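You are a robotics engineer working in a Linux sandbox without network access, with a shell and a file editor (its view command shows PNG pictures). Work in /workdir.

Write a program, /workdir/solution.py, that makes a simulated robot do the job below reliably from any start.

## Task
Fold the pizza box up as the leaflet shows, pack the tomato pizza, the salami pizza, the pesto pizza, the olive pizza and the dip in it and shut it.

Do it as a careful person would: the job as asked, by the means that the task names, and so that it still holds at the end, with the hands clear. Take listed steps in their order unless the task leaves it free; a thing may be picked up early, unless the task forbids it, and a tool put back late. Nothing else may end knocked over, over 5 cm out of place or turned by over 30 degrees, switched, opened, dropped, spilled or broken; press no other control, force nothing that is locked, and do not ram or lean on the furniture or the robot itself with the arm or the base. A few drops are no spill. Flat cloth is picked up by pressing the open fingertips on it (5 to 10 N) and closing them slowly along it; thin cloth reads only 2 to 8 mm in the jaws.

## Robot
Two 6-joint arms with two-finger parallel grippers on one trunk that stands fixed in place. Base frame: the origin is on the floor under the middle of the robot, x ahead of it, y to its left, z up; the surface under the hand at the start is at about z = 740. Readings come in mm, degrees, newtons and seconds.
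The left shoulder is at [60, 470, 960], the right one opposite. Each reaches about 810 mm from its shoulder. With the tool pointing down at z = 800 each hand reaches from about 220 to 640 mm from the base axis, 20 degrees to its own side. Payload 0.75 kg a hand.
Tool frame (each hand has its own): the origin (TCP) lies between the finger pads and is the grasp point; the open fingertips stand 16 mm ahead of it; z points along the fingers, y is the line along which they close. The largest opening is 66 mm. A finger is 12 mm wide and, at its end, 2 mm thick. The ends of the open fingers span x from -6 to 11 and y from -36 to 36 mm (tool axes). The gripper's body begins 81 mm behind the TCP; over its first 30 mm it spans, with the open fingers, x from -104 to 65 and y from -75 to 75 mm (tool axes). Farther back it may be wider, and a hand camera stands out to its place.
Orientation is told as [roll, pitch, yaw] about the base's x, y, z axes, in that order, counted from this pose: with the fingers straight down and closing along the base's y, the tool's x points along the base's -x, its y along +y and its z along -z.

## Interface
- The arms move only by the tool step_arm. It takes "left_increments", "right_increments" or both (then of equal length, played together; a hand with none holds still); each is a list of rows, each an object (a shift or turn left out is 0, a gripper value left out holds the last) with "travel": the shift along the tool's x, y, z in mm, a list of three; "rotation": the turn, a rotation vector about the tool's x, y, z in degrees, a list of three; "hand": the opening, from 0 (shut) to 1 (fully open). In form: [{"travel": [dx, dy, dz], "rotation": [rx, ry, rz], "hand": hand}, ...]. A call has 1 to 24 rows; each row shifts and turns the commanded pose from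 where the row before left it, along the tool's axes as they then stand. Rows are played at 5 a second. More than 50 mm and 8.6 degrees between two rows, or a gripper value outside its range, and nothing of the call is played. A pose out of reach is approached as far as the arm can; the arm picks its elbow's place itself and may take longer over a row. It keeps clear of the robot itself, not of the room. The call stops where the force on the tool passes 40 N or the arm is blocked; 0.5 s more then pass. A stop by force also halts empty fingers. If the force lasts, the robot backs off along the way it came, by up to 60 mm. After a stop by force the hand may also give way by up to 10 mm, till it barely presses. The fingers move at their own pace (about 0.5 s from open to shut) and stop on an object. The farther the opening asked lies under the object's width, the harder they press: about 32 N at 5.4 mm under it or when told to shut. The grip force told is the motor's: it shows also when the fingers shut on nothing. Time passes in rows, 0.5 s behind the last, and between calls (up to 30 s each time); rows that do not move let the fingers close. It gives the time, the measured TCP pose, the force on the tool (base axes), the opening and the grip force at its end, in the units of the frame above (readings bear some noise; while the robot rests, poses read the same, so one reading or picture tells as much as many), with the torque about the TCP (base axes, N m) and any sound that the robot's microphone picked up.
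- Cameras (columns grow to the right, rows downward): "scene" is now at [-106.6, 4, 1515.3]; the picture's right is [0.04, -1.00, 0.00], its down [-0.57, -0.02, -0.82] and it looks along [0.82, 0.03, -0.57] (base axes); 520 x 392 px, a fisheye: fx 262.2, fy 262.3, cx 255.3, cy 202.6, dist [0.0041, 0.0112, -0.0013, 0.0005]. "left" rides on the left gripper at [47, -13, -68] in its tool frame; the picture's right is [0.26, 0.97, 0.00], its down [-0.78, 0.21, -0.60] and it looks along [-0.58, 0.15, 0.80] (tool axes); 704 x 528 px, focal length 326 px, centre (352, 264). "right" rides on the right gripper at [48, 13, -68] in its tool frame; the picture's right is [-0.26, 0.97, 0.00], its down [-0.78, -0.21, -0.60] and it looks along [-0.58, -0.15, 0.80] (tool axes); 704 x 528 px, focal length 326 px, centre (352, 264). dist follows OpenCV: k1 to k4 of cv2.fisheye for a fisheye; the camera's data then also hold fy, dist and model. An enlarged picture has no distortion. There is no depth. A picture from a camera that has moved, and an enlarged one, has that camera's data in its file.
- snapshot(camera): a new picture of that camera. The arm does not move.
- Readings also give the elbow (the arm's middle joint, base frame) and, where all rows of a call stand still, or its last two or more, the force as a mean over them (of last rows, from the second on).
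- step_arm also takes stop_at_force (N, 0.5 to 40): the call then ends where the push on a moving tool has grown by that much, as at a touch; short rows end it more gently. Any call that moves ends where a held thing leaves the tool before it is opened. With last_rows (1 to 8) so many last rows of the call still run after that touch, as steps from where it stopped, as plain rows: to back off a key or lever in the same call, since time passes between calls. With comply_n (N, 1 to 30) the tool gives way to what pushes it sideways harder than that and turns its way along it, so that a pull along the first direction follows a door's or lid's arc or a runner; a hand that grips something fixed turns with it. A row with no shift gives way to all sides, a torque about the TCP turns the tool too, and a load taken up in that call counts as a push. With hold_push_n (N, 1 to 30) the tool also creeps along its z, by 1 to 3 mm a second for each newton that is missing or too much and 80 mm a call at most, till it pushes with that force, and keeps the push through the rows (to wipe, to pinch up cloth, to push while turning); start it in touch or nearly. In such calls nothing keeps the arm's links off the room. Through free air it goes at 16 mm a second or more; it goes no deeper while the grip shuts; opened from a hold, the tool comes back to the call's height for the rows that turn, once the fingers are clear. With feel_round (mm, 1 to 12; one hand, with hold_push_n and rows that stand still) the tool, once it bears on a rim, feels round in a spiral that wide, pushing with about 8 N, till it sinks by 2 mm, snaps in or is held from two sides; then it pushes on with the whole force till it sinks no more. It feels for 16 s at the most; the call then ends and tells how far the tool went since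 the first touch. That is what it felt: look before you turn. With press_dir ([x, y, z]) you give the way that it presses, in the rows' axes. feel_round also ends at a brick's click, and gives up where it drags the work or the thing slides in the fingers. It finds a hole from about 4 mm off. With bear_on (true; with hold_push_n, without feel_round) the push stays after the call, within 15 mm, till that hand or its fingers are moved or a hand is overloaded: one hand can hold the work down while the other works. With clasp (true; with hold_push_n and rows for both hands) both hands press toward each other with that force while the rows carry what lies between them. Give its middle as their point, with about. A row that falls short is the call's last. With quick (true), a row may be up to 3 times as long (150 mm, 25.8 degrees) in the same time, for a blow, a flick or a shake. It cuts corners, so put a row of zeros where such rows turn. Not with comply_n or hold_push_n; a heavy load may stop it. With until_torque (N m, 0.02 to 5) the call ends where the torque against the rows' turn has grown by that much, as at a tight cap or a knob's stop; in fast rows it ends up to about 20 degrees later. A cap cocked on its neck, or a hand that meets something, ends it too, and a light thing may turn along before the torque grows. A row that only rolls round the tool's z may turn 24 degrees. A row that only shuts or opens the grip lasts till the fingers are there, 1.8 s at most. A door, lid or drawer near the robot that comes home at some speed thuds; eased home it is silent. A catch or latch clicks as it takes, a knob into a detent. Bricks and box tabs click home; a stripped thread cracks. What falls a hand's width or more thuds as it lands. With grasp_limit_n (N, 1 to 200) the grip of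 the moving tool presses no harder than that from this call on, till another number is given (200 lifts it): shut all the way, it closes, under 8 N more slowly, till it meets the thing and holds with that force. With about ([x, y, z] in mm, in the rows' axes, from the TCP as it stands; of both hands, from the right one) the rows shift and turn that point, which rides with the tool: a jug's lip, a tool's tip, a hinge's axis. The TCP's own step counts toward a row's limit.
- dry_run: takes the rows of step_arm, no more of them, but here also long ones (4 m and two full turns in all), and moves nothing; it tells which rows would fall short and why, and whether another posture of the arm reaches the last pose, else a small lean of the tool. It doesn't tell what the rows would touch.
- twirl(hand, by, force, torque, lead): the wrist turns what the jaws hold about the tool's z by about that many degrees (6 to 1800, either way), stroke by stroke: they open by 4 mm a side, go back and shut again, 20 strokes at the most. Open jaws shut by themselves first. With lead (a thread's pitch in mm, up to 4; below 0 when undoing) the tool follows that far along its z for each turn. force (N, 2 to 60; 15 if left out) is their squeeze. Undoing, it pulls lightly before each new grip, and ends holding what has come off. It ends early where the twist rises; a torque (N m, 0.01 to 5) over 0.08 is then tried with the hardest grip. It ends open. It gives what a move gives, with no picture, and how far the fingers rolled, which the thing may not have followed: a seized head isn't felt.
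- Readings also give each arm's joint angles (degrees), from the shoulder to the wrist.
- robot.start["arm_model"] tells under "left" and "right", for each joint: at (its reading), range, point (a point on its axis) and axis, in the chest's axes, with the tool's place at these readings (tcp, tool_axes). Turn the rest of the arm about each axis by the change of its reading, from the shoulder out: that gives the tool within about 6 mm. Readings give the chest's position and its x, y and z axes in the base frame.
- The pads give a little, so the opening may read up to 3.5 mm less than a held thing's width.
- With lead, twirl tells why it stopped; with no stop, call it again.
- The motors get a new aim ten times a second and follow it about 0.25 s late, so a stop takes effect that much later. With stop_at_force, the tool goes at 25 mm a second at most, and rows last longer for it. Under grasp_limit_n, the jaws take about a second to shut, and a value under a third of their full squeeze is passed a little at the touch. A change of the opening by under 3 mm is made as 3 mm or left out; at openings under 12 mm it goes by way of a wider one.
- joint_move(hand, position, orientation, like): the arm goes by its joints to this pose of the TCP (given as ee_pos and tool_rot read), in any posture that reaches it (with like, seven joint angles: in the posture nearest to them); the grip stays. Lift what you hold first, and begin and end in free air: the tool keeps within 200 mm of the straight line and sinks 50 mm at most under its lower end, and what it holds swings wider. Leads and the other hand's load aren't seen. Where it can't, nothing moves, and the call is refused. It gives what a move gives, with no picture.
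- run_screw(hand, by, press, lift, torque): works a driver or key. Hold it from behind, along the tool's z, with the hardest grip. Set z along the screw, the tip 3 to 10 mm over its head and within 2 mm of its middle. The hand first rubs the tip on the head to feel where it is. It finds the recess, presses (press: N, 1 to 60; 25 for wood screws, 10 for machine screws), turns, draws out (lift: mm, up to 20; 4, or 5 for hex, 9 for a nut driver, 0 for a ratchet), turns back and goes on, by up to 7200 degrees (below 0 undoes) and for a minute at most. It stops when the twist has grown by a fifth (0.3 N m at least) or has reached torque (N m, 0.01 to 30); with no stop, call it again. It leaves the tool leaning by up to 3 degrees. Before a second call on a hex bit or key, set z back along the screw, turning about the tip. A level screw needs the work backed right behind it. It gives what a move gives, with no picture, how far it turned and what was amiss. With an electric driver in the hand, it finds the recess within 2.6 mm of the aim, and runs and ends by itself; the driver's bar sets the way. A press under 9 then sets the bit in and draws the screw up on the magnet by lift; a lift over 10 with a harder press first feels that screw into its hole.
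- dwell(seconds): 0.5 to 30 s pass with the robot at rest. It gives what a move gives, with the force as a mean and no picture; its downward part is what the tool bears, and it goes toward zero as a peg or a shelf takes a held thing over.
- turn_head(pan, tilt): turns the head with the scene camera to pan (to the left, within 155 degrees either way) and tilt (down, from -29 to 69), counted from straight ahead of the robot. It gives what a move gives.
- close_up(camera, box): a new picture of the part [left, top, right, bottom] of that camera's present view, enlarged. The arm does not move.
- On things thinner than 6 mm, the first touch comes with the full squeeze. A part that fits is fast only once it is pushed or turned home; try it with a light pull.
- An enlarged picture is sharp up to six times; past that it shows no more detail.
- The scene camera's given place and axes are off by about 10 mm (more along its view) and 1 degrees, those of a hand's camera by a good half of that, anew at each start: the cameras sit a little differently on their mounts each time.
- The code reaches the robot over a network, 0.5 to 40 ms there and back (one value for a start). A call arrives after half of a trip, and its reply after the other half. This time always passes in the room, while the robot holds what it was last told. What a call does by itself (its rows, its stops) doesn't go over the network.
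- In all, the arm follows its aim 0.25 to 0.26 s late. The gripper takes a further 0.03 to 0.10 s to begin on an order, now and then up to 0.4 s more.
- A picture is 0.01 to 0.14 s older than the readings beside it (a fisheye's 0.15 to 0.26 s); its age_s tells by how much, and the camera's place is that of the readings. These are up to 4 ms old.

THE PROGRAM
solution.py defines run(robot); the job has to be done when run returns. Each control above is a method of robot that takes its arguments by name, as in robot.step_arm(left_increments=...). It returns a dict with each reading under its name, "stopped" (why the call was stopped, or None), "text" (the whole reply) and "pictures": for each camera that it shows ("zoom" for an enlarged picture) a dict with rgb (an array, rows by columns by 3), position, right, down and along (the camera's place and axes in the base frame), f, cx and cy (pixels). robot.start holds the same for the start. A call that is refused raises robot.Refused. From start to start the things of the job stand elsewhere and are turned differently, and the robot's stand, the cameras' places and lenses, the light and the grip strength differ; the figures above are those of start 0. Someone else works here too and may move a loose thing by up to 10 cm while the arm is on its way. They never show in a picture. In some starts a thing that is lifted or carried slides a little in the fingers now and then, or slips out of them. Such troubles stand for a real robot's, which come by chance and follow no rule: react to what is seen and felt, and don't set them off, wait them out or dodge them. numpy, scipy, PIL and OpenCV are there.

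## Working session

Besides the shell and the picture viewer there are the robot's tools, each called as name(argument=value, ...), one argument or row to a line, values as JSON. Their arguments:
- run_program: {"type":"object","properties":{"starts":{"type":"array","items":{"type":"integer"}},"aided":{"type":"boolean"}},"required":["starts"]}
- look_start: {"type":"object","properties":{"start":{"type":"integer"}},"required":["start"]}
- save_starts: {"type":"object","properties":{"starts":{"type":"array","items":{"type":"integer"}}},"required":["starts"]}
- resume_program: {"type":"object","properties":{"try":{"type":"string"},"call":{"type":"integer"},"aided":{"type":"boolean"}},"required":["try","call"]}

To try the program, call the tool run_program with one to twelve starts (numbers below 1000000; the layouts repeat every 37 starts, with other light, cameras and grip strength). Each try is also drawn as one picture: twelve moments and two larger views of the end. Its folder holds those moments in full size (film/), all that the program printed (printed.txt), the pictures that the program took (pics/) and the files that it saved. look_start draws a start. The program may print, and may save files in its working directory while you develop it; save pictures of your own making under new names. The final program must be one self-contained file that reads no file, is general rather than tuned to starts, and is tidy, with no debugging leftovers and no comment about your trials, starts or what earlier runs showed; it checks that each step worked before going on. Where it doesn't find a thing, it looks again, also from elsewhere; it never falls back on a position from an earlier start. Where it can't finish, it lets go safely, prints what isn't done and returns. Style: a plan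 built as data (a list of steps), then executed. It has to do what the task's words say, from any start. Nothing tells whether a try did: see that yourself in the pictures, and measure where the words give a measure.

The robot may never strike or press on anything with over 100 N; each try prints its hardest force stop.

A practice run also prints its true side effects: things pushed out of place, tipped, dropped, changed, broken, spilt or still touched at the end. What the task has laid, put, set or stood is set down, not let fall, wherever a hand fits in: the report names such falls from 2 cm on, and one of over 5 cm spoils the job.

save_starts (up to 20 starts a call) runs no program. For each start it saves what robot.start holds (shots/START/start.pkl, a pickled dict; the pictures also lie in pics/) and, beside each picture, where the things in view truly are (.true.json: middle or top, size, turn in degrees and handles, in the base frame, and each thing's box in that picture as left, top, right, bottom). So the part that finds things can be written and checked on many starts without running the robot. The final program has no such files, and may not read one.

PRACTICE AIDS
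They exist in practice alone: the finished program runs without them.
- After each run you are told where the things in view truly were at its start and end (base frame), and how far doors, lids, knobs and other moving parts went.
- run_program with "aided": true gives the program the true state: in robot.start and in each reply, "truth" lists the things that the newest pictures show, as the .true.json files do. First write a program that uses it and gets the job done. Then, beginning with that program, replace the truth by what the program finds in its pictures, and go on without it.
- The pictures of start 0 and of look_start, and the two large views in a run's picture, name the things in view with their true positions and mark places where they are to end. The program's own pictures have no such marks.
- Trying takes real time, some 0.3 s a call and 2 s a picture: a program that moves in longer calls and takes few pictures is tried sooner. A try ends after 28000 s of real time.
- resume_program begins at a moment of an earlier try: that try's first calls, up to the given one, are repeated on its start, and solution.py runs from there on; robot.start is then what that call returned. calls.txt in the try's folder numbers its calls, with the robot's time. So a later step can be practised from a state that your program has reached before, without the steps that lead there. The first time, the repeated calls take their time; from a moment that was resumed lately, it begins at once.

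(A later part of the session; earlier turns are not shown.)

```bash
cd /workdir; cat dev/kin.py dev/bot.py
```

```text
import numpy as np
from scipy.spatial.transform import Rotation as Rot
R0=np.diag([-1.,1,-1])
SIDE={'left':-1,'right':1}
def rot_of(rpy): return Rot.from_euler('xyz',rpy,degrees=True).as_matrix()@R0
def rpy_of(R): return Rot.from_matrix(R@R0.T).as_euler('xyz',degrees=True)
def Rz(a):
    c,s=np.cos(np.radians(a)),np.sin(np.radians(a)); return np.array([[c,-s,0],[s,c,0],[0,0,1]])
def Ry(a):
    c,s=np.cos(np.radians(a)),np.sin(np.radians(a)); return np.array([[c,0,s],[0,1,0],[-s,0,c]])
def Rx(a):
    c,s=np.cos(np.radians(a)),np.sin(np.radians(a)); return np.array([[1,0,0],[0,c,-s],[0,s,c]])
def unit(v): v=np.array(v,float); return v/np.linalg.norm(v)
def T_of(R,p):
    T=np.eye(4);T[:3,:3]=R;T[:3,3]=p;return T
def fk(h,q,full=False):
    s=SIDE[h]; sh=np.array([60,-470.*s,960])
    A=Rz(s*q[0]); B=A@Ry(q[1]); el=sh+B@[60,0,300]
    C=B@Ry(q[2]); wr=el+C@[0,0,300]
    D=C@Rz(s*q[3]); E=D@Ry(q[4]); F=E@Rz(s*q[5]); p=wr+F@[0,0,200]
    if full: return T_of(F,p),np.array([sh,sh,el,wr,wr,wr]),np.array([[0,0,s],A[:,1],A[:,1],s*C[:,2],D[:,1],s*E[:,2]])
    return T_of(F,p)
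LIM=np.array([[-175,175],[-104,70],[2,178],[-175,175],[-105,126],[-175,175]])
def ik(h,T,flip=False):
    s=SIDE[h]; w=T[:3,3]-200*T[:3,2]-[60,-470.*s,960]
    az=np.degrees(np.arctan2(w[1],w[0])); r=np.hypot(w[0],w[1]); d=np.hypot(r,w[2]); L=np.hypot(60,300)
    c=(d*d-L*L-9e4)/(600*L)
    if abs(c)>1: return None
    b=np.arccos(c); up=np.degrees(np.arctan2(r,w[2])-np.arctan2(300*np.sin(b),L+300*np.cos(b)))
    q2=up-11.31; q4=np.degrees(b)+11.31
    M=(Rz(az)@Ry(q2+q4)).T@T[:3,:3]
    g=-1 if flip else 1
    q6=g*np.degrees(np.arccos(np.clip(M[2,2],-1,1))); q5=np.degrees(np.arctan2(g*M[1,2],g*M[0,2])); q7=np.degrees(np.arctan2(g*M[2,1],-g*M[2,0]))
    return np.array([s*az,q2,q4,s*q5,q6,s*q7])
def margin(h,T):
    q=ik(h,T)
    if q is None: return -99
    return min((q-LIM[:,0]).min(),(LIM[:,1]-q).min(),q[2]-20)
def frame(z,x=None,y=None):
    z=unit(z)
    if x is not None: y=unit(np.cross(z,x)); x=np.cross(y,z)
    else: x=unit(np.cross(y,z)); y=np.cross(z,x)
    return np.stack([x,y,z],1)
def q6(r,h): return np.delete(np.array(r[h+'_joint angles'],float),2)
def pose(r,h): return T_of(rot_of(r[h+'_tool_rot']),r[h+'_ee_pos'])
def interp(A,B,t):
    rv=Rot.from_matrix(A[:3,:3].T@B[:3,:3]).as_rotvec()
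    return T_of(A[:3,:3]@Rot.from_rotvec(rv*t).as_matrix(),A[:3,3]+(B[:3,3]-A[:3,3])*t)
def dist(A,B):
    return np.linalg.norm(A[:3,3]-B[:3,3]),np.degrees(np.linalg.norm(Rot.from_matrix(A[:3,:3].T@B[:3,:3]).as_rotvec()))
def row(A,B):
    D=np.linalg.inv(A)@B
    return {'travel':[float(v) for v in D[:3,3]],'rotation':[float(v) for v in Rot.from_matrix(D[:3,:3]).as_rotvec(degrees=True)]}
from kin import *
import pickle
np.set_printoptions(precision=1,suppress=True,linewidth=200)
inv=np.linalg.inv
KP=np.array([2.5,3.3,2.9,1.5,2.0,1.0])
def load_on_shoulder(h,q):
    T,P,A=fk(h,q,True)
    return np.cross(1.9*(P[2]-P[1])+1.3*(P[3]-P[2])+100*T[:3,2]-15*T[:3,0],[0,0,-0.0098])@A[1]
def band(h,q):
    g=load_on_shoulder(h,q)
    return np.array([0,0.2*(g-5),0,0,0,0]),np.array([0.17,0.55+0.09*g,0.47,0.15,0.25,0.15])
def near_ik(h,T,q0):
    best=None
    for flip in (False,True):
        q=ik(h,T,flip)
        if q is None: raise ValueError(f'{h} out of reach {T[:3,3]}')
        if best is None or abs(q-q0).sum()<abs(best-q0).sum(): best=q
    return best
class Stop(Exception): pass
class Arm:
    def __init__(s,h,r):
        s.h=h; s.cmd=pose(r,h); s.q=q6(r,h); s.q=near_ik(h,s.cmd,s.q); s.qd=s.q.copy(); s.sense=np.zeros(6); s.bias=np.zeros(6); s.push=np.zeros(3); s.lead=np.zeros(6)
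        s.dq=np.zeros(6); s.base=np.eye(4); s.mount=None; s.width=r[h+'_width']; s.grip=s.width; s.goal=s.true()
    def true(s): return s.base@fk(s.h,s.q+s.dq)
    def joints(s,T): return near_ik(s.h,inv(s.base)@T,s.qd+s.dq)-s.dq
    def aim(s,T,ff=True,F=None):
        q=s.joints(T); d=q-s.qd
        if F is not None: s.push=np.array(F,float)
        _,P,A=fk(s.h,q,True); lead=(np.cross((T@[0,0,16,1])[:3]-P,s.push)*A).sum(1)/1000/KP
        d=d+0.3*(lead-s.lead); s.lead=lead
        if ff: s.sense=np.clip(s.sense+d/0.04,-1,1)
        s.qd=q; s.goal=T; mid,half=band(s.h,q)
        return fk(s.h,q+lead-mid+s.sense*half-s.bias)
    def read(s,r):
        s.q=near_ik(s.h,pose(r,s.h),q6(r,s.h)); s.width=r[s.h+'_width']; s.force=np.array(r[s.h+'_force'])
    def learn(s):
        s.bias=np.clip(s.bias+np.clip((s.q-s.qd)*(abs(s.sense)>0.9)*0.7,-0.6,0.6),-1.1,1.1)
class Bot:
    def __init__(s,robot):
        s.robot=robot; s.r=robot.start; s.arm={h:Arm(h,s.r) for h in SIDE}; s.n=0; s.truth={}; s.note(s.r); s.verbose=True
    def __getstate__(s): return {k:v for k,v in s.__dict__.items() if k not in('robot','r')}
    def note(s,r):
        for t in r.get('truth') or []: s.truth[t['name'].replace('pizza box ','')]=dict(t,n=s.n)
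    def call(s,name,**kw):
        r=getattr(s.robot,name)(**kw); s.n+=1; s.note(r)
        if 'left_ee_pos' in r:
            s.r=r
            for a in s.arm.values(): a.read(r)
        if name=='snapshot': s.save(s.n,True)
        return r
    def play(s,paths,ff=True,**kw):
        """paths: {hand:[(T,width or None,force),...]} one entry a row; False if stopped"""
        n=max(len(p) for p in paths.values()); rows={h:[] for h in paths}; owner=[]
        for i in range(n):
            nxt={}
            for h,p in paths.items():
                a=s.arm[h]; T,w,*F=p[min(i,len(p)-1)]
                nxt[h]=(a.cmd,a.aim(T,ff,*F) if i<len(p) and T is not None else a.cmd,w)
            m=max(int(max(dist(A,B)[0]/48,dist(A,B)[1]/8.4))+1 for A,B,w in nxt.values()); owner+=[i]*m
            for h,(A,B,w) in nxt.items():
                a=s.arm[h]
                for k in range(m):
                    rw=row(interp(A,B,k/m),interp(A,B,(k+1)/m))
                    if w is not None: rw['hand']=float(np.clip(w/66,0,1)); a.grip=w
                    rows[h].append(rw)
                a.cmd=B
        n=len(owner); k=-(-n//24); size=-(-n//k)
        for i in range(0,n,size):
            r=s.call('step_arm',**{h+'_increments':v[i:i+size] for h,v in rows.items()},**kw)
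            extra=[x for x in r['text'].split('\n') if not x.startswith(('left_','right_','chest','head','clock','left joints','right joints','hardest','stops so far','stopped in'))]
            if extra: print('  #',s.n,[x[-75:] for x in extra])
            if r['stopped'] or 'out of reach' in r['text']:
                if 'held thing' not in (r['stopped'] or ''): print('STOPPED',s.n,(r['stopped'] or '')[:90])
                for h in paths:
                    a=s.arm[h]; a.cmd=pose(r,h); a.qd=a.q.copy(); a.sense[:]=0; a.goal=a.true(); a.push=np.zeros(3); a.lead=np.zeros(6)
                if 'held thing' in (r['stopped'] or ''):
                    at_=owner[min(i+int(r['stopped'].split()[3])-1,n-1)]
                    return s.play({h:p[min(at_,len(p)-1):] for h,p in paths.items()},ff,**kw)
                if s.__dict__.get('strict',True): raise Stop
                return False
        return True
    def line(s,h,T,w=None,step=25,turn=7,start=None):
        A=s.arm[h].goal if start is None else start; d,a=dist(A,T); n=int(max(d/step,a/turn))+1
        return [(interp(A,T,(i+1)/n),w) for i in range(n)]
    def via(s,h,Ts,w=None,step=25,turn=7):
        out=[];A=None
        for T in Ts: out+=s.line(h,T,w,step,turn,A);A=T
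        return out
    def err(s,h):
        a=s.arm[h]; return (a.true()@[0,0,16,1]-a.goal@[0,0,16,1])[:3]
    def settle(s,h,tol=0.7,tries=4):
        a=s.arm[h]
        for i in range(tries):
            a.learn()
            if np.linalg.norm(s.err(h))<tol: break
            a.qd=a.q.copy(); s.play({h:[(a.goal,None)]})
    def go(s,h,Ts,w=None,step=25,turn=7,free=True,tol=None,tag='',**kw):
        if not isinstance(Ts,list): Ts=[Ts]
        r=s.play({h:s.via(h,Ts,w,step,turn)},**kw); e=s.err(h)
        if tol: s.settle(h,tol)
        elif free: s.arm[h].learn()
        if s.verbose: print(s.n,h[0],tag,'err',e,s.err(h) if tol else '','F',s.arm[h].force,'w',s.arm[h].width,s.angles())
        return r
    def angles(s):
        ab=lambda n:''.join(w[0] for w in n.split()) if n not in('lid flap','lid') else n.split()[-1]
        b=s.truth.get('pizza box')
        return ' '.join(f"{ab(n)}={t['now']:.0f}" for n,t in s.truth.items() if 'now' in t and t['n']==s.n and abs(t['now'])>0.6 and (abs(t['now']-90)>2.5 or 'lid' in n or n=='back wall'))+(f" box{b['centre']}{b['yaw']:.0f} t{b['tilt']}" if b and b['n']==s.n else '')
    def snap(s,cam): return s.call('snapshot',camera=cam)['pictures'][cam]
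    def zoom(s,P,size=87):
        p=s.scene; q=(np.array(P)-p['position'])@np.array([p['right'],p['down'],p['along']]).T
        r=np.hypot(q[0],q[1]); th=np.arctan2(r,q[2]); x=p['cx']+p['f']*th*q[0]/r; y=p['cy']+p['f']*th*q[1]/r
        return s.call('close_up',camera='scene',box=[int(x-size/2),int(y-size/2),int(x+size/2),int(y+size/2)])['pictures']['zoom']
    def head(s,pan,tilt):
        s.call('turn_head',pan=pan,tilt=tilt); s.scene=s.snap('scene')
    def save(s,name,quiet=False):
        pickle.dump(s,open(f'ck_{name}.pkl','wb'))
        if not quiet: print('CHECKPOINT',name,s.n)
    @staticmethod
    def load(robot,name):
        import glob
        s=pickle.load(open(glob.glob(f'/workdir/runs/{name[0]:03d}_*/ck_{name[1]}.pkl')[0] if isinstance(name,tuple) else f'/workdir/ck/{name}.pkl','rb')); s.robot=robot; s.r=robot.start; return s
def cal0(b):
    for h,c in pickle.load(open('/workdir/dev/cal_start0.pkl','rb')).items():
        a=b.arm[h]; a.dq=c['dq']; a.mount=c['mount']; a.base=c['base']; a.goal=a.true()
def at(R,p,tip=(2.5,0,16.5)): return T_of(R,np.array(p,float)-R@np.array(tip,float))
def D(*v): return unit(v)
sind=lambda a:np.sin(np.radians(a)); cosd=lambda a:np.cos(np.radians(a))
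def boxT(b):
    t=b.truth['pizza box']; return T_of(Rz(t['yaw']),[*t['centre'][:2],740])
def about(p,axis,deg):
    R=Rot.from_rotvec(unit(axis)*deg,degrees=True).as_matrix(); p=np.array(p,float); return T_of(R,p-R@p)
```

```bash
cd /workdir; cat dev/ops.py
```

```text
from bot import *
Z=np.zeros(3); I3=np.eye(3)
def P3(T,p): return (T@np.r_[p,1.])[:3]
def up(T,dz): return T_of(I3,[0,0,dz])@T
def shift(*p): return T_of(I3,p)
def low_x(R): return 2.5+5*np.clip(-R[2,0]*8,-1,1)
def st(b,tag,*hs):
    print(b.n,tag,*[f"{h[0]}:e{b.err(h)} F{b.arm[h].force} w{b.arm[h].width} g{b.r[h+'_grasp_force']}" for h in hs],b.angles())
def free(b,h,Ts,w=None,tol=None,**kw):
    if not isinstance(Ts,list): Ts=[Ts]
    ok=b.play({h:[(T,w,Z) for T,_ in b.via(h,Ts,**kw)]})
    if tol: b.settle(h,tol)
    else: b.arm[h].learn()
    return ok
def wait(b,t): b.call('dwell',seconds=t)
def span(a,c,step): return np.linspace(a,c,int(abs(c-a)/step)+2)
def ray(a): return np.array([cosd(a),sind(a)])
def set_of(th,n=1): return 0.65*(th-12*n)
def face(a,L,th,knee=0,r=None):
    """point of the outer face, r from the crease, seen from the pinning fingertip"""
    return np.array([a,-1.5])+knee*ray(th/2)+((L if r is None else r)-knee)*ray(th)+1.5*ray(th-90)
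def opening(a,L,th,phi,knee=0):
    e=face(a,L,th,knee); n=ray(th-90)
    w=e@ray(phi)-0.087*(e@ray(phi+90))
    if th>phi+60: w=max(w,e@n/(ray(phi)@n))
    return w
def rolling(a,L,th0,th1,knee=0,step=6):
    s=max(face(a,L,th0,knee)[1],0); out=[]
    for th in span(th0,th1,step):
        e=face(a,L,th,knee); phi=min(np.degrees(np.arctan2(e[1],e[0])-np.arcsin(min(s/np.hypot(*e),0.9))),50)
        out.append((phi,opening(a,L,th,phi,knee)))
    return out
def pressing(a,L,th0,th1,knee=0,step=6):
    out=[]
    for th in span(th0,th1,step):
        e=face(a,L,th,knee,0.68*L); phi=min(np.degrees(np.arctan2(e[1],e[0])),0.9*(th-th0),49)
        out.append((phi,opening(a,L,th,phi,knee)))
    return out
class Fold:
    """H: origin on the table under the crease, x outward, z up"""
    def __init__(s,b,h,H,L,ys,knee=0,be=0,key=None): s.__dict__.update(locals()); s.arm=b.arm[h]; s.off=np.zeros(3)
    def rot(s,phi): return Ry(-phi)@Rx(s.be)@frame([0,0,-1],y=[s.ys,0,0])
    def byB(s,t,w,x,z): R=s.rot(-t); return s.H@at(R,[s.L+x,0,z],(low_x(R),s.ys*w/2,16.5))
    def byA(s,a,phi,w,z=3.5): R=s.rot(phi); return shift(*s.off)@s.H@at(R,[-a,0,z+1.5*max(sind(phi),0)],(low_x(R),-s.ys*w/2,16.5))
    def force(s,x,z): return s.H[:3,:3]@[-x,0,-z]
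    def tipA(s): T=inv(s.H)@s.arm.true(); return P3(T,[low_x(T),-s.ys*s.arm.width/2,16.5])
    def log(s,tag): print(s.b.n,tag,'A',s.tipA(),'F',s.arm.force@s.H[:3,:3],'w',s.arm.width,'g',s.b.r[s.h+'_grasp_force'],s.b.angles())
    def rebase(s,a,phi):
        """the fingertip is where the card holds it"""
        w=s.arm.width; tip=[2.5,-s.ys*w/2,16.5]; d=(P3(s.arm.true(),tip)-P3(s.byA(a,phi,w),tip))*[0,0,1]; s.off=s.off+d; s.arm.qd=s.arm.joints(shift(*d)@s.arm.goal)
    def run(s,a,path,F,per=4,**kw):
        rows=[(p,w,v) for (p,w),v in zip(path+path[-1:],[None]+[w for p,w in path])]; rec=[]
        for i in range(0,len(rows),per):
            s.b.play({s.h:[(s.byA(a,p,w),v,F) for p,w,v in rows[i:i+per]]},**kw); s.rebase(a,rows[i:i+per][-1][0]); f=s.arm.force@s.H[:3,:3]; rec.append(f"{f[0]:.0f},{f[2]:.0f}")
        print(s.b.n,'run',' '.join(rec),s.off)
    def pry(s,a=9,top=40):
        b,h,L,arm=s.b,s.h,s.L,s.arm; w1=min(L+a,62); w0=min(w1+7,66); t0=np.degrees(np.arcsin(5/w0)); t1=np.degrees(np.arcsin(3/w1))
        free(b,h,s.byB(t0,w0,3,45),w0); free(b,h,s.byB(t0,w0,3,5),tol=1,step=12)
        b.play({h:[(s.byB(t0,w0,x,z),None,s.force(0,f)) for x,z,f in((3,2,0),(3,0.5,1),(1,0.5,2),(-1.5,0.5,2))]+[(s.byB(t0,w,-1.5,0.5),w,s.force(1,3)) for w in span(w0,w1,3)[1:]]+[(s.byB(t1,w1,-1.5,0.5),None,s.force(1,f)) for f in (4,8)]},grasp_limit_n=11); s.log('bite')
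        a=-s.tipA()[0]; s.bear(a,-t1,arm.width)
        return s.roll(a,[-t1,-1,2,*range(5,top,3)],2,L-6)
    def bear(s,a,phi,w):
        s.press=20; s.rebase(a,phi); s.b.play({s.h:[(s.byA(a,phi,w),None,s.force(1,s.press))]}); s.rebase(a,phi)
    def roll(s,a,phis,per,least,sq=11,pull=2):
        b,h,arm=s.b,s.h,s.arm; rec=[]
        for i in range(0,len(phis),per):
            ps=phis[i:i+per]
            b.play({h:[(s.byA(a,p,arm.width),arm.width-7,s.force(pull,s.press)) for p in ps]},grasp_limit_n=sq); g=b.r[h+'_grasp_force']; s.rebase(a,ps[-1])
            f=arm.force@s.H[:3,:3]; rec.append(f"w{arm.width:.0f} g{g:.0f} F{f[0]:.0f},{f[2]:.0f} {b.truth[s.key]['now']:.0f}")
            if arm.width<least or (g<2 and i>per): break
        print(b.n,'roll','|'.join(rec),s.off)
        ok=not(arm.width<least or g<2)
        if ok: wait(b,4)
        s.release(a,ps[-1],arm.width)
        return ok
    def again(s,th,a=8):
        phi=0; w=opening(a,s.L,th,phi,s.knee); s.place(a,phi,min(w+8,66)); s.bear(a,phi,s.arm.width)
        s.b.play({s.h:[(s.byA(a,phi,x),x,s.force(1,s.press)) for x in span(s.arm.width,w+1,4)[1:]]},grasp_limit_n=11); s.rebase(a,phi)
        return s.roll(a,list(span(phi,48,4)),3,0.6*s.L)
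    def release(s,a,phi,w):
        s.b.play({s.h:[(s.byA(a,p,x),x,s.force(0,4)) for p,x in [(phi,x) for x in span(w,66,8)[1:]]+[(p,66) for p in span(phi,20,7)[1:]]]},grasp_limit_n=200)
        T=s.arm.true(); free(s.b,s.h,[up(T,6),T@shift(0,0,-70)])
    def stroke(s,a,path,hold=4):
        w=min(path[0][1]+8,66); s.place(a,path[0][0],w); s.rebase(a,path[0][0])
        ok=s.run(a,[(path[0][0],x) for x in span(w,min(path[0][1],66),8)[1:]]+[(p,min(w,66)) for p,w in path],s.force(0,15)); wait(s.b,hold); s.log('top')
        s.release(a,*path[-1]); return ok
    def place(s,a,phi,w):
        free(s.b,s.h,[s.byA(a,phi,w,70),s.byA(a,phi,w,8)],w,tol=1)
        s.b.play({s.h:[(s.byA(a,phi,w,4),None,Z),(s.byA(a,phi,w),None,s.force(0,8))]})
def fold(b,h,where,L,ys,key,knee=0,goal=88,tries=7,amax=99):
    n=2 if knee else 1; extra=0
    for i in range(tries):
        f=Fold(b,h,crease(look(b,h),*where),L,ys,knee,key=key)
        th=b.truth[key]['now']+(b.truth['wall top']['now'] if knee else 0); print(b.n,'ANGLE',key,th,b.angles())
        if th>goal-3: return True
        if th<8: f.pry()
        elif th<32: f.again(th)
        elif th<min(60,goal-25): f.stroke(9,rolling(9,L,th-3,th+76,knee))
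        else:
            a=min(0.84*L,60-face(0,L,th,knee)[0],amax); f.stroke(a,pressing(a,L,th-3,goal/0.65+12*n+extra+5,knee),8); extra+=5
def pin(b,h,B,p,R,F=14,w=0):
    L=at(R,[*p,3],(low_x(R),0,16.5)); travel(b,h,up(B@L,90),w); free(b,h,up(B@L,6),tol=1.5)
    b.play({h:[(up(B@L,1),None,Z),(B@L,None,[0,0,-F])]})
def unpin(b,h,dz=70): free(b,h,[up(b.arm[h].true(),8),up(b.arm[h].true(),dz)])

def lean(h,deg,yaw=0): return Rx(deg*SIDE[h])@Rz(yaw)@R0
def both(b,goals,w=None,F=Z,step=25,**kw):
    """both hands through their lists of poses, in step with each other"""
    paths={h:[] for h in goals}; last={h:b.arm[h].goal for h in goals}
    for i in range(len(next(iter(goals.values())))):
        n=max(int(max(dist(last[h],goals[h][i])[0]/step,dist(last[h],goals[h][i])[1]/7))+1 for h in goals)
        for h in goals: paths[h]+=[(interp(last[h],goals[h][i],(k+1)/n),w,F) for k in range(n)]; last[h]=goals[h][i]
    return b.play(paths,**kw)
def drag(b,B,G,spots={'right':(0,-60),'left':(0,190)},P=7):
    R={h:lean(h,15) for h in spots}; tipat=lambda h,T,z:at(R[h],P3(T,[*spots[h],z]),(low_x(R[h]),0,16.5))
    both(b,{h:[tipat(h,B,70),tipat(h,B,8)] for h in spots},0)
    for h in spots: b.settle(h,1.5)
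    b.play({h:[(tipat(h,B,4),None,Z),(tipat(h,B,3),None,[0,0,-P])] for h in spots})
    n=int(max(dist(tipat(h,B,3),tipat(h,G,3))[0] for h in spots)/12)+2
    F={h:0.5*P*unit(tipat(h,G,3)[:3,3]-tipat(h,B,3)[:3,3])+[0,0,-P] for h in spots}
    b.play({h:[(tipat(h,interp(B,G,(i+1)/n),3),None,F[h]) for i in range(n)] for h in spots}); 
    for i in range(1):
        for h in spots: F[h]=F[h]-0.7*b.err(h)*[1,1,0]
        b.play({h:[(tipat(h,G,3),None,F[h])]*2 for h in spots})
    both(b,{h:[up(b.arm[h].true(),6),up(b.arm[h].true(),70)] for h in spots})
PARK={'left':T_of(R0,[300,330,950]),'right':T_of(R0,[300,-330,950])}
def park(b,*hs): both(b,{h:[PARK[h]] for h in hs})
def look(b,cam='scene'):
    b.snap(cam); return boxT(b)
def crease(B,yaw,*p): return B@T_of(Rz(yaw),[*p,0])

def reach(h,T):
    q=ik(h,T)
    return -99 if q is None else min((q-LIM[:,0]).min(),(LIM[:,1]-q).min(),q[2]-18)
def ear(b,h,B,su,sv,side,now,top=146,r=42,z=36,tilt=0):
    """su,sv: which corner; the hand takes the ear by its faces from above and turns it about its crease"""
    hinge=lambda a:B@about([su*86.5,0,1.5],[0,-su,0],np.interp(a,[now,now+30],[side,min(side,89)]))@about([0,sv*88.3,1.5],[sv,0,0],a)
    best=None
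    for f in (1,-1):
        L=at(frame([-su,0,0],y=[0,0,f]),[su*(86.5+z),sv*(88.3+r),1.5])
        m=min(reach(h,hinge(a)@L) for a in span(now,top,10)); q=np.array([ik(h,hinge(a)@L) for a in span(now,top,10)]) if m>-99 else None
        if q is not None and abs(np.diff(q,axis=0)).max()>60: m=-50
        if best is None or m>best[0]: best=m,L
    m,L=best; T=lambda a:hinge(a)@L
    travel(b,h,T(now)@shift(0,0,-45),24); free(b,h,T(now),tol=1.5)
    b.play({h:[(T(now),0)]},grasp_limit_n=20)
    b.play({h:[(T(a),None) for a in span(now,top,7)[1:]]}); wait(b,6)
    b.play({h:[(T(a),None) for a in span(top,set_of(top),7)[1:]]+[(T(set_of(top)),18)]*3},grasp_limit_n=200)
    free(b,h,T(set_of(top))@shift(0,0,-45)); st(b,'ear',h)
def travel(b,h,T,w=None):
    """by the joints, so that the wrist takes the way that is open to it"""
    a=b.arm[h]; q0=a.qd+a.dq; q1=ik(h,inv(a.base)@T); A=a.goal; n=int(max(dist(A,T)[0]/35,abs(q1-q0).max()/8))+1
    path=[]
    for i in range(1,n+1):
        M=a.base@fk(h,q0+(q1-q0)*i/n); M[:3,3]=A[:3,3]+(T[:3,3]-A[:3,3])*i/n; path.append((M,w,Z))
    b.play({h:path}); a.learn()

def chain(fw,wt,iw,r):
    """outer face of the inner wall, r from its crease"""
    return np.array([0,1.5])+50.1*ray(fw)+6.6*ray(fw+wt)+r*ray(fw+wt+iw)+1.5*ray(fw+wt+iw-90)
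def raise_front(b,h,B,iw,t0=48,s=22,top=92):
    f=Fold(b,h,crease(B,-90,0,-91.7),0,-1); T=f.byB
    travel(b,h,T(t0,66,118,70),66); free(b,h,[T(t0,66,118,15),T(t0,66,112,5)],step=12,tol=1.5); free(b,h,T(t0,66,86,4),step=8)
    pts=[chain(a,0,iw+8,s+6*max(1-a/30,0)) for a in span(0,top,6)]
    for i in range(0,len(pts),4):
        b.play({h:[(T(t0,66,*p),None,f.force(2,0)) for p in pts[i:i+4]]})
    wait(b,3)
    free(b,h,[T(t0,66,30,70),T(t0,66,100,40)]); st(b,'back',h)
def roll_front(b,h,B,fw,iw,zB=36,t0=47):
    f=Fold(b,h,crease(B,-90,0,-91.7),0,-1)
    def pose(a,wt,iw,r,xB,F):
        A=chain(a,wt,iw,r); t=float(np.clip(np.degrees(np.arctan2(A[1]-zB,max(xB-A[0],1))),-2,t0)); w=max((xB-A[0])/cosd(t),0)
        return f.byB(t,w,*(A+w*ray(-t))),w,f.force(*(-F*ray(a+wt+iw+90)))
    keys=[(fw-14,5,iw,36,112,0),(70,5,iw,36,72,0),(90,5,iw,36,25,0),(90,18,32,36,12,0),(91,38,48,36,8,0),(85,15,22,36,16,0),(85,15,22,10,18,0),(90,38,38,10,14,6),(90,65,38,10,14,12),(90,92,38,10,14,14),(90,95,38,10,14,18),(90,92,50,18,8,8),(90,92,58,24,3,6),(90,88,76,29,2,5),(90,90,92,32,1.5,5)]
    T,w,_=pose(*keys[0]); free(b,h,T,w)
    for k0,k1 in zip(keys,keys[1:]):
        k0,k1=np.array(k0),np.array(k1); n=int(max(abs(k1-k0)[:3].sum()/7,abs(k1-k0)[3]/5))+1
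        b.play({h:[pose(*(k0+(k1-k0)*(i+1)/n)) for i in range(n)]},grasp_limit_n=15); st(b,f'roll{k1}',h)
    return f
def ready(b,h,B):
    a=b.arm[h]; free(b,h,up(a.goal,max(860-a.goal[2,3],1)))
    travel(b,h,T_of(R0,[320,B[1,3]-SIDE[h]*190,890]))

def lidpt(beta,gam,s,d=-1.5): return np.array([91.5,1.5])+50*ray(beta)+s*ray(gam)+d*ray(gam+90)
def flappt(beta,gam,th,r,d=-1.5): return lidpt(beta,gam,173.3,0)+r*ray(gam+th)+d*ray(gam+th+90)
def plane(B,p,lam,y=0,z=16.5,u=0):
    """hand leaning lam toward the lid end, the point (2.5,y,z) of the tool at p=(v,z)"""
    return B@at(Rx(-lam)@R0,[u,*p],(2.5,y,z))
def lift_lid(b,B,th,top=62):
    h='left'; T=lambda s,z=0:plane(B,flappt(s,s,th,20,0),90-s-th,0,16.5+z)
    travel(b,h,T(0,45),24); free(b,h,T(0),tol=1.5); b.play({h:[(T(0),0)]},grasp_limit_n=20)
    b.play({h:[(T(s),None) for s in span(0,top,5)[1:]]}); st(b,'lifted',h); wait(b,4)
    b.play({h:[(T(s),None) for s in span(top,set_of(top),6)[1:]]+[(T(set_of(top)),24)]*3},grasp_limit_n=200)
    free(b,h,T(set_of(top),45)); st(b,'lid',h)
def swing(b,B,s0,keys,w=54):
    h='left'
    def pose(gam,s,lam,d): return plane(B,lidpt(min(gam,90),gam,s,d),lam,-w/2)
    if s0 is not None: travel(b,h,pose(*keys[0])@shift(0,0,-50),w); free(b,h,pose(*keys[0]),tol=1.5)
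    for k0,k1 in zip(keys,keys[1:]):
        k0,k1=np.array(k0,float),np.array(k1,float); n=int(max(abs(k1-k0)/[4,8,6,4]))+1
        b.play({h:[(pose(*(k0+(k1-k0)*(i+1)/n)),None,Z) for i in range(n)]}); st(b,f'swing{k1}',h)
def lift_lid(b,B,th,top=90,w=40):
    h='left'
    def T(be,k=1,d=-1.5): return plane(B,flappt(be,be+10*k,th+7*k,24,d),np.interp(be,[0,20,90],[50,50,12]),w/2)
    travel(b,h,T(0,0,-6)@shift(0,0,-45),w); free(b,h,T(0,0,-6),tol=1.5)
    for part in np.array_split(span(0,top,4),3):
        b.play({h:[(T(x,min(x/12,1)),None,Z) for x in part]}); st(b,'lift',h)
    wait(b,4)
    b.play({h:[(T(x,(x-30)/(top-30)),None,Z) for x in span(top,30,5)]}); st(b,'lid',h)
    free(b,h,T(30,0)@shift(0,15,-45)); st(b,'lid',h)
```

```bash
cd /workdir; cat dev/vis0.py cal4.py dev/cal.py lay.py mont.py last.sh; python3 lay.py
```

```text
import numpy as np,cv2
from kin import *
from scipy.optimize import least_squares
HALF=[(64.5,356.5),(76.5,316),(81.5,315),(81.5,308.5),(122.5,292.5),(122.5,195),(116,183),(107,169),(97,158.5),(88,152.5),(81.5,150.5),(81.5,146.3),(89.6,146.3),(123,146.3),(132.7,127),(132.7,90),(135,90),(135,-90),(132.7,-90),(132.7,-129),(123,-148.5),(89.6,-148.5),(88,-142.5),(84.5,-142.5),(81.5,-197),(66,-197),(64,-200.3),(32,-200.3),(30,-197)]
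OUT=np.array(HALF+[(-u,v) for u,v in HALF[::-1]],float)
def samples(step=4):
    P=[];N=[];I=[]
    for i in range(len(OUT)):
        a,b=OUT[i],OUT[(i+1)%len(OUT)];L=np.linalg.norm(b-a)
        if L<9: continue
        d=(b-a)/L
        for t in np.linspace(3,L-3,int(L/step)):
            P.append(a+d*t);N.append([-d[1],d[0]]);I.append(i)
    return np.array(P),np.array(N),np.array(I)
SP,SN,SI=samples()
def camT(p): return T_of(np.array([p['right'],p['down'],p['along']]).T,p['position'])
def ortho(T):
    T=T.copy();T[:3,:3]=Rot.from_matrix(T[:3,:3]).as_matrix();return T
def proj(p,Tc,P):
    q=(P-Tc[:3,3])@Tc[:3,:3]; z=np.maximum(q[...,2],1)
    return np.stack([p['cx']+p['f']*q[...,0]/z,p['cy']+p['f']*q[...,1]/z],-1)
def samp(im,xy):
    return cv2.remap(im,(xy[...,0]-.5).astype(np.float32),(xy[...,1]-.5).astype(np.float32),cv2.INTER_LINEAR,borderValue=np.nan)
def dT(x): return T_of(Rot.from_rotvec(x[:3]/100).as_matrix(),x[3:6])
def edges(p,Tc,rad,z=2.8):
    im=cv2.GaussianBlur(p['rgb'].astype(np.float32),(0,0),0.7)
    P=np.c_[SP,np.full(len(SP),z)]; Q=np.c_[SP+np.c_[SN[:,1],-SN[:,0]],np.full(len(SP),z)]
    a=proj(p,Tc,P); t=proj(p,Tc,Q)-a; t/=np.linalg.norm(t,axis=1,keepdims=True)+1e-9; n=np.c_[-t[:,1],t[:,0]]
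    o=proj(p,Tc,np.c_[SP+SN,P[:,2]])-a; n*=np.sign((o*n).sum(1))[:,None]
    s=np.arange(-rad-6,rad+6.1,0.5)
    v=samp(im,a[:,None]+n[:,None]*s[None,:,None])
    B=v[...,2]; w=(v[...,0]-B)/(v.sum(-1)+10); L=v.mean(-1)
    k=np.arange(12,len(s)-12)
    win=(w[:,k-5]+w[:,k-9])/2; wout=(w[:,k+7]+w[:,k+11])/2
    g=(B[:,k-1]-B[:,k+1])/(B[:,k-5]+10)
    sc=np.nan_to_num(g*(wout-win>0.08)*(L[:,k-5]>55)*(L[:,k+9]>35)*(win<0.12))
    j=sc.argmax(1); r=np.arange(len(j)); best=sc[r,j]
    g=np.nan_to_num(g);jm=np.clip(j,1,len(k)-2); d=(g[r,jm-1]-g[r,jm+1])/(2*(g[r,jm-1]-2*g[r,jm]+g[r,jm+1])-1e-9)
    off=s[k][j]+0.5*np.clip(d,-1,1)
    ok=(best>0.06)&(((P-Tc[:3,3])@Tc[:3,2])>20)
    return P[ok],(a+n*off[:,None])[ok],n[ok],np.nonzero(ok)[0]
def fit(p,Tc):
    for rad in (40,25,15,8,4,3):
        P,m,n,i=edges(p,Tc,rad)
        if len(P)<20: return Tc,None
        f=lambda x:np.r_[((proj(p,Tc@dT(x),P)-m)*n).sum(1),x*0.01*rad/3]
        r=least_squares(f,np.zeros(6),loss='cauchy',f_scale=rad/6)
        Tc=Tc@dT(r.x)
    return Tc,(P,m,n,i,r.fun[:-6])
def draw(p,Tc,e=None):
    im=p['rgb'][...,::-1].copy()
    for q in proj(p,Tc,np.c_[SP,np.full(len(SP),2.8)]):
        if abs(q).max()<3000: cv2.circle(im,(int(q[0]),int(q[1])),1,(0,0,255),-1)
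    if e:
        for q in e[1]: cv2.circle(im,(int(q[0]),int(q[1])),1,(0,255,0),-1)
    return im
import sys,pickle,json;sys.path.insert(0,'dev')
from vis0 import *
np.set_printoptions(precision=2,suppress=True,linewidth=200)
X,out=pickle.load(open('cal0b.pkl','rb'))
CAL={}
for hh in SIDE:
    D=[o for o in out if o[0]==hh]
    mounts=[np.linalg.inv(pose(rd,h))@ortho(camT(p)) for h,rd,p,Ct,e in D]
    mount=T_of(Rot.from_matrix([m[:3,:3] for m in mounts]).mean().as_matrix(),np.mean([m[:3,3] for m in mounts],0))
    print(mount)
    def f(x):
        r=[]
        for h,rd,p,Ct,e in D:
            q=ik(h,pose(rd,h))
            C=T_of(Rot.from_rotvec(x[12:15]/100).as_matrix(),x[15:18])@fk(h,q+x[:6])@mount@dT(x[6:12])
            E=np.linalg.inv(C)@Ct; tip=np.linalg.inv(mount)[:3,3]
            r.append(np.r_[Rot.from_matrix(E[:3,:3]).as_rotvec(degrees=True)*3,C[:3,:3]@(E[:3,:3]@tip+E[:3,3]-tip)])
        return np.r_[np.ravel(r),x[:12]*0.1,x[12:]*1]
    R=least_squares(f,np.zeros(18),loss='soft_l1'); print(R.x,np.sqrt((R.fun[:-18].reshape(-1,6)**2).mean(0)))
    CAL[hh]=dict(dq=R.x[:6],mount=mount@dT(R.x[6:12]),base=T_of(Rot.from_rotvec(R.x[12:15]/100).as_matrix(),R.x[15:18]))
    print(CAL[hh]['mount'][:3,3])
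pickle.dump(CAL,open('dev/cal_start0.pkl','wb'))
def ray(h,px,y,p=dict(f=325.9,cx=352,cy=264)):
    M=CAL[h]['mount']; d=M[:3,:3]@[(px[0]-p['cx'])/p['f'],(px[1]-p['cy'])/p['f'],1]; return M[:3,3]+d*(y-M[1,3])/d[1]
z1=json.load(open('runs/006_start0/pics/011_zoom.json'));z2=json.load(open('runs/006_start0/pics/012_zoom.json'))
s=1.1
for px in [(365,292),(414,382),(398,480),(125,480)]: print(ray('right',np.array(px)*s,-33,z1))
for px in [(280,156),(282,273),(407,480),(640,257),(397,328)]: print(ray('right',np.array(px)*s,33,z2))
for px in [(484,158),(484,191),(704,528),(704,226),(240,222),(254,249),(200,528),(0,377)]: print(px,ray('right',px,33 if px[0]>352 else -33))
from vis0 import *
def tool_true(h,q,x): return fk(h,q+x[:6])
import json,numpy as np
np.set_printoptions(precision=0,suppress=True,linewidth=200)
for s in range(20):
    T={}
    for c in ('scene','left','right'):
        for t in json.load(open(f'shots/{s}/pics/000_{c}.true.json'))['things']: T[t['name']]=t
    b=T['pizza box']; f=np.array([T[n]['centre'][:2] for n in ('tomato pizza','salami pizza','pesto pizza','olive pizza','dip') if n in T])
    p=np.polyfit(f[:,1],f[:,0],1)
    print(s,'box',np.array(b['centre'][:2]),b['yaw'],'edge@-200,0,200',np.polyval(p,[-200,0,200])-45,'food',f.ravel(),[int(T[n]['yaw']) for n in T if n.endswith('pizza')])
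import cv2,numpy as np,glob,sys
def mont(fs,cols,h=None,out='/workdir/m.png',label=True):
    ims=[]
    for f in fs:
        im=cv2.imread(f) if isinstance(f,str) else f
        if h: im=cv2.resize(im,(int(im.shape[1]*h/im.shape[0]),h),interpolation=cv2.INTER_AREA)
        if label and isinstance(f,str): cv2.putText(im,f.split('/')[-1][:-4],(4,14),0,0.5,(0,255,255),1)
        ims.append(im)
    H=max(i.shape[0] for i in ims);W=max(i.shape[1] for i in ims)
    rows=-(-len(ims)//cols); M=np.zeros((rows*H,cols*W,3),np.uint8)
    for k,i in enumerate(ims): M[k//cols*H:k//cols*H+i.shape[0],k%cols*W:k%cols*W+i.shape[1]]=i
    cv2.imwrite(out,M)
if __name__=='__main__':
    cols=int(sys.argv[1]);h=int(sys.argv[2]); mont(sys.argv[3:],cols,h)
#!/bin/bash
# last.sh N cols h : montage of last N pictures of the newest run
d=$(ls -d /workdir/runs/* | sort | tail -1)
python3 /workdir/mont.py ${2:-3} ${3:-400} $(ls $d/pics/*.png | tail -n ${1:-6})
0 box [ 361. -110.] -4.0 edge@-200,0,200 [542. 556. 571.] food [ 613.  162.  606.   64.  599.  -34.  592. -131.  586. -222.] [-91, -96, -92, -97]
1 box [ 339. -141.] 2.0 edge@-200,0,200 [553. 547. 542.] food [ 591.   44.  594.  -53.  596. -151.  599. -249.  601. -340.] [-86, -91, -87, -92]
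2 box [271.   4.] 1.0 edge@-200,0,200 [482. 482. 483.] food [ 528.  186.  528.   88.  527.  -10.  527. -108.  527. -199.] [-87, -92, -88, -93]
3 box [300.  58.] -5.0 edge@-200,0,200 [476. 493. 511.] food [ 552.  160.  544.   63.  535.  -35.  527. -132.  519. -223.] [-92, -97, -93, -98]
4 box [ 317. -108.] 17.0 edge@-200,0,200 [478. 483. 487.] food [ 533.  209.  530.  111.  528.   13.  526.  -85.  524. -176.] [-88, -93, -89, -94]
5 box [ 291. -103.] -3.0 edge@-200,0,200 [509. 514. 519.] food [ 563.  164.  560.   66.  558.  -32.  556. -130.  553. -221.] [-88, -93, -89, -94]
6 box [316. -44.] 19.0 edge@-200,0,200 [485. 503. 521.] food [ 569.  228.  560.  130.  551.   32.  542.  -65.  534. -156.] [-92, -97, -93, -98]
7 box [ 297. -101.] 14.0 edge@-200,0,200 [504. 493. 483.] food [ 524.  266.  530.  168.  535.   70.  540.  -27.  544. -118.] [-84, -89, -85, -90]
8 box [348. -74.] -21.0 edge@-200,0,200 [516. 543. 569.] food [ 605.  129.  592.   32.  579.  -65.  566. -162.  554. -252.] [-95, -100, -96, -101]
9 box [ 320. -123.] 12.0 edge@-200,0,200 [523. 522. 521.] food [ 567.   25.  567.  -73.  568. -171.  568. -269.  569. -360.] [-87, -92, -88, -93]
10 box [301. -15.] 29.0 edge@-200,0,200 [517. 500. 483.] food [ 522.  266.  531.  169.  539.   71.  547.  -27.  555. -117.] [-82, -87, -83, -88]
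11 box [289.  62.] -27.0 edge@-200,0,200 [515. 507. 499.] food [ 563. -284.  559. -186.  555.  -88.  552.   10.  548.  101.] [95, 90, 94, 89]
12 box [314. -48.] 16.0 edge@-200,0,200 [512. 529. 545.] food [ 555. -228.  563. -131.  571.  -33.  579.   65.  586.  155.] [88, 83, 87, 82]
13 box [ 386. -163.] -9.0 edge@-200,0,200 [542. 542. 543.] food [ 588.  207.  587.  109.  587.   11.  587.  -87.  587. -178.] [-87, -92, -88, -93]
14 box [337.  64.] 6.0 edge@-200,0,200 [547. 560. 573.] food [ 620.  228.  614.  131.  607.   33.  601.  -65.  595. -156.] [-91, -96, -92, -97]
15 box [290.   2.] 19.0 edge@-200,0,200 [519. 494. 470.] food [ 511.  230.  523.  132.  535.   35.  547.  -62.  558. -152.] [-80, -85, -81, -86]
16 box [290. -12.] 28.0 edge@-200,0,200 [475. 486. 497.] food [ 542.  204.  537.  106.  532.    8.  526.  -90.  521. -181.] [-90, -95, -91, -96]
17 box [311. -78.] -11.0 edge@-200,0,200 [499. 496. 494.] food [ 540.   71.  542.  -27.  543. -125.  544. -223.  545. -314.] [-86, -91, -87, -92]
18 box [ 325. -169.] 18.0 edge@-200,0,200 [491. 476. 462.] food [ 518.   46.  525.  -52.  532. -150.  539. -247.  546. -338.] [-83, -88, -84, -89]
19 box [ 331. -119.] 13.0 edge@-200,0,200 [508. 498. 488.] food [ 536.  141.  541.   43.  546.  -55.  550. -153.  555. -244.] [-84, -89, -85, -90]
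```

```bash
cd /workdir; cat dev/geom.py; ls shots/0 shots/0/pics; cat shots/0/pics/*scene*.true.json | head -c 5000
```

```text
from kin import *
from scipy.spatial import ConvexHull
import itertools,functools
def box(x,y,z): return np.array(list(itertools.product(x,y,z)),float)
def fill(V,step=7):
    H=ConvexHull(V); P=[V]
    for s in H.simplices:
        a,b,c=V[s]; n=int(max(np.linalg.norm(a-b),np.linalg.norm(a-c),np.linalg.norm(c-b))/step)+1
        P.append(np.array([a+(b-a)*i/n+(c-a)*j/n for i in range(n+1) for j in range(n+1-i)]))
    P=np.vstack(P); _,i=np.unique(np.round(P/(step*0.6)),axis=0,return_index=True)
    return np.unique(np.round(H.equations,5),axis=0),np.vstack([V,P[i]])
@functools.lru_cache(None)
def hand(h,w):
    parts={}
    for s in (1,-1):
        V=np.vstack([box((-2.5,7.5),(0,1.5),(16.5,)),box((-19,21),(3.5,21),(-30,))]); V[:,1]=s*(V[:,1]+w/2); parts['tip+' if s>0 else 'tip-']=fill(V,3.5)
        V=np.vstack([box((-19,21),(3.5,21),(-30,)),box((-28,28),(4,26.5),(-48,-75))]); V[:,1]=s*(V[:,1]+w/2); parts['fin+' if s>0 else 'fin-']=fill(V)
    m=SIDE[h]
    parts['rail']=fill(box((-22,22),(-76,76),(-100,-75)),10)
    parts['cam']=fill(np.vstack([box((43,65),(3*m,26*m),(-94,-70)),box((20,),(-5,15*m),(-115,-100))]),10)
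    parts['dummy']=fill(np.vstack([box((-118,-65),(-21,21),(-140,-97)),box((-104,-30),(-21,21),(-125,-90))]),12)
    parts['motor']=fill(box((-33,33),(-33,33),(-235,-100)),14)
    return parts
def sdf(E,P): return (P@E[:,:3].T+E[:,3]).max(1)
def xf(T,P): return P@T[:3,:3].T+T[:3,3]
def placed(parts,T):
    return {k:(np.c_[E[:,:3]@T[:3,:3].T,E[:,3]-(E[:,:3]@T[:3,:3].T)@T[:3,3]],xf(T,P)) for k,(E,P) in parts.items()}
def gaps(A,B,lim=30):
    out={}
    for a,(Ea,Pa) in A.items():
        for b,(Eb,Pb) in B.items():
            if (Pa.min(0)-Pb.max(0)).max()>lim or (Pb.min(0)-Pa.max(0)).max()>lim: continue
            d=min(sdf(Eb,Pa).min(),sdf(Ea,Pb).min())
            if d<lim: out[a+'/'+b]=round(float(d),1)
    return dict(sorted(out.items(),key=lambda x:x[1]))
LINK=fill(box((-32,32),(-32,32),(0,300)),20)
def arm_parts(h,T,w):
    P=placed(hand(h,round(w)),T); q=ik(h,T)
    if q is not None:
        _,J,A=fk(h,q,True); P.update(placed({'fore':LINK},T_of(frame(J[3]-J[2],y=A[2]),J[2])))
    return P
def turn(p,axis,deg):
    R=Rot.from_rotvec(unit(axis)*deg,degrees=True).as_matrix(); p=np.array(p,float); return T_of(R,p-R@p)
def slab(pts): return fill(np.array([(u,v,z) for u,v in pts for z in (0,3)],float),6)
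def sym(pts): return pts+[(-u,v) for u,v in pts]
PAN={'base':(None,None,None,slab(sym([(86.5,-91.7),(86.5,91.5)]))),
 'fw':('base',(0,-91.7,1.5),(-1,0,0),slab(sym([(88,-91.7),(88,-141.8)]))),
 'wt':('fw',(0,-141.8,1.5),(-1,0,0),slab(sym([(84,-141.8),(84,-148.4)]))),
 'iw':('wt',(0,-148.4,1.5),(-1,0,0),slab(sym([(84,-148.4),(81,-196.4),(65,-199.4)]))),
 'bw':('base',(0,91.5,1.5),(1,0,0),slab(sym([(86,91.5),(86,141.5)]))),
 'lid':('bw',(0,141.5,1.5),(1,0,0),slab(sym([(82,141.5),(82,314.8)]))),
 'flap':('lid',(0,314.8,1.5),(1,0,0),slab(sym([(77,314.8),(65,356.3)])))}
for n,s in (('r',1),('l',-1)):
    m=lambda pts:slab([(s*u,v) for u,v in pts])
    PAN[n+'s']=('base',(s*86.5,0,1.5),(0,-s,0),m([(86.5,-90),(86.5,90),(136.5,-90),(136.5,90)]))
    PAN[n+'fe']=(n+'s',(0,-88.3,1.5),(-1,0,0),m([(89.6,-88.3),(134.4,-88.3),(134.4,-129),(124,-148),(89.6,-148)]))
    PAN[n+'be']=(n+'s',(0,88.3,1.5),(1,0,0),m([(89.6,88.3),(134.4,88.3),(134.4,128),(124,146),(89.6,146)]))
    PAN[n+'lw']=('lid',(s*82.1,0,1.5),(0,-s,0),m([(82,150),(98,157),(110,169),(119,183),(123.8,195),(123.8,292.5),(82,308.5)]))
def panelT(name,ang):
    par,p,ax,_=PAN[name]
    return np.eye(4) if par is None else panelT(par,ang)@turn(p,ax,ang.get(name,0))
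def blank(B,ang):
    out={}
    for n in PAN: out.update(placed({n:PAN[n][3]},B@panelT(n,ang)))
    return out
TABLE={'table':(np.array([[0,0,1,-740.]]),box((-1000,2000),(-2000,2000),(740,700))),'deck':fill(box((-100,174),(-560,560),(700,836)),40)}
def report(poses,B=None,ang={},lim=12):
    """poses {h:(T,w)}"""
    P={h:arm_parts(h,T,w) for h,(T,w) in poses.items()}; out=[]
    for h,(T,w) in poses.items():
        g=gaps(P[h],{**TABLE,**(blank(B,ang) if B is not None else {})},lim)
        out.append(f"{h[0]}: m{margin(h,T):.0f} "+' '.join(f'{k}={v}' for k,v in list(g.items())[:6]))
    if len(P)==2: out.append('hh: '+' '.join(f'{k}={v}' for k,v in list(gaps(P['left'],P['right'],40).items())[:2]))
    return ' | '.join(out)
def render(poses,B,ang,views=((0,90),(0,0),(90,0),(35,30)),size=420,span=560,centre=None):
    import cv2
    parts=[(v[1],(190,190,190)) for v in blank(B,ang).values()]
    for h,(T,w) in poses.items(): parts+=[(v[1],(200,120,60) if h=='left' else (60,120,200)) for v in arm_parts(h,T,w).values()]
    c=(B@[0,30,70,1])[:3] if centre is None else centre; ims=[]
    for az,el in views:
        R=Rz(az)@Ry(el); im=np.full((size,size,3),255,np.uint8)
        for P,col in sorted(parts,key=lambda p:-((p[0].mean(0)-c)@R)[0]):
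            q=(P-c)@R; xy=(size/2-q[:,1:]*size/span).astype(np.int32); H=cv2.convexHull(xy)
            ov=im.copy(); cv2.fillConvexPoly(ov,H,col); im=cv2.addWeighted(ov,0.7,im,0.3,0); cv2.polylines(im,[H],True,(0,0,0),1)
        ims.append(im)
    return np.hstack(ims)
shots/0:
pics
start.pkl

shots/0/pics:
000_left.json
000_left.png
000_left.true.json
000_right.json
000_right.png
000_right.true.json
000_scene.json
000_scene.png
000_scene.true.json
{"time_s": 0.0, "things": [{"name": "pizza box", "centre": [361.0, -110.0, 741.0], "size": [173.0, 183.0, 3.0], "yaw": -4.0, "tilt": 0, "foot_top_z": [740.0, 743.0], "box": [268, 289, 331, 342]}, {"name": "tomato pizza", "centre": [613.0, 162.0, 759.0], "size": [64.0, 52.0, 19.0], "yaw": -91.0, "tilt": 0, "foot_top_z": [750.0, 769.0], "box": [218, 249, 235, 262]}, {"name": "pizza box inside", "top": [361.0, -108.0, 743.0], "size": [146.0, 146.0], "yaw": -4.0}, {"name": "salami pizza", "centre": [606.0, 64.0, 759.0], "size": [64.0, 52.0, 19.0], "yaw": -96.0, "tilt": 0, "foot_top_z": [750.0, 769.0], "box": [241, 251, 259, 264]}, {"name": "pesto pizza", "centre": [599.0, -34.0, 759.0], "size": [64.0, 52.0, 19.0], "yaw": -92.0, "tilt": 0, "foot_top_z": [750.0, 769.0], "box": [267, 253, 284, 265]}, {"name": "olive pizza", "centre": [592.0, -131.0, 759.0], "size": [64.0, 52.0, 19.0], "yaw": -97.0, "tilt": 0, "foot_top_z": [750.0, 769.0], "box": [293, 254, 309, 267]}, {"name": "dip", "centre": [586.0, -222.0, 763.0], "size": [46.0, 46.0, 27.0], "yaw": -94.0, "tilt": 0, "foot_top_z": [750.0, 777.0], "box": [321, 254, 330, 266]}, {"name": "pizza box lid", "centre": [378.0, 118.0, 741.0], "moves": "turns", "axis": [1.0, -0.08, 0.0], "pivot": [372.0, 31.0, 741.0], "now": 0.0, "shut_open": [90.0, 0.0], "box": [197, 285, 259, 332]}, {"name":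 "pizza box left lid wing", "centre": [277.0, 129.0, 741.0], "handles": [[264.0, 141.0, 741.0]], "moves": "turns", "axis": [0.08, 1.0, 0.0], "pivot": [297.0, 124.0, 741.0], "now": 0.0, "shut_open": [90.0, 0.0], "box": [202, 325, 251, 342]}, {"name": "pizza box front wall", "centre": [352.0, -226.0, 741.0], "moves": "turns", "axis": [-1.0, 0.08, 0.0], "pivot": [354.0, -201.0, 741.0], "now": -0.0, "shut_open": [90.0, 0.0], "box": [321, 293, 346, 341]}, {"name": "pizza box left side", "centre": [250.0, -101.0, 741.0], "moves": "turns", "axis": [0.08, 1.0, 0.0], "pivot": [275.0, -103.0, 741.0], "now": 0.0, "shut_open": [90.0, 0.0], "box": [268, 332, 328, 356]}, {"name": "pizza box back wall", "centre": [370.0, 7.0, 741.0], "moves": "turns", "axis": [1.0, -0.08, 0.0], "pivot": [368.0, -18.0, 741.0], "now": -0.0, "shut_open": [90.0, 0.0], "box": [252, 290, 273, 335]}, {"name": "pizza box left front ear", "centre": [241.0, -218.0, 741.0], "handles": [[249.0, -242.0, 741.0]], "moves": "turns", "axis": [-1.0, 0.08, 0.0], "pivot": [243.0, -189.0, 741.0], "now": -0.0, "shut_open": [90.0, 0.0], "box": [324, 337, 346, 353]}, {"name": "pizza box wall top", "centre": [350.0, -254.0, 741.0], "moves": "turns", "axis": [-1.0, 0.08, 0.0], "pivot": [350.0, -251.0, 741.0], "now": -0.0, "shut_open": [90.0, 0.0], "box": [334, 295, 348, 339]}, {"name": "pizza box left back ear", "centre": [259.0, 15.0, 741.0], "handles": [[270.0, 35.0, 741.0]], "moves": "turns", "axis": [1.0, -0.08, 0.0], "pivot": [256.0, -13.0, 741.0], "now": 0.0, "shut_open": [90.0, 0.0], "box": [249, 334, 269, 348]}, {"name": "pizza box lid flap", "centre": [387.0, 225.0, 741.0], "handles": [[388.0, 238.0, 741.0]], "moves": "turns", "axis": [1.0, -0.08, 0.0], "pivot": [385.0, 204.0, 741.0], "now": 0.0, "shut_open": [90.0, 0.0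], "box": [187, 286, 213, 324]}]}
```

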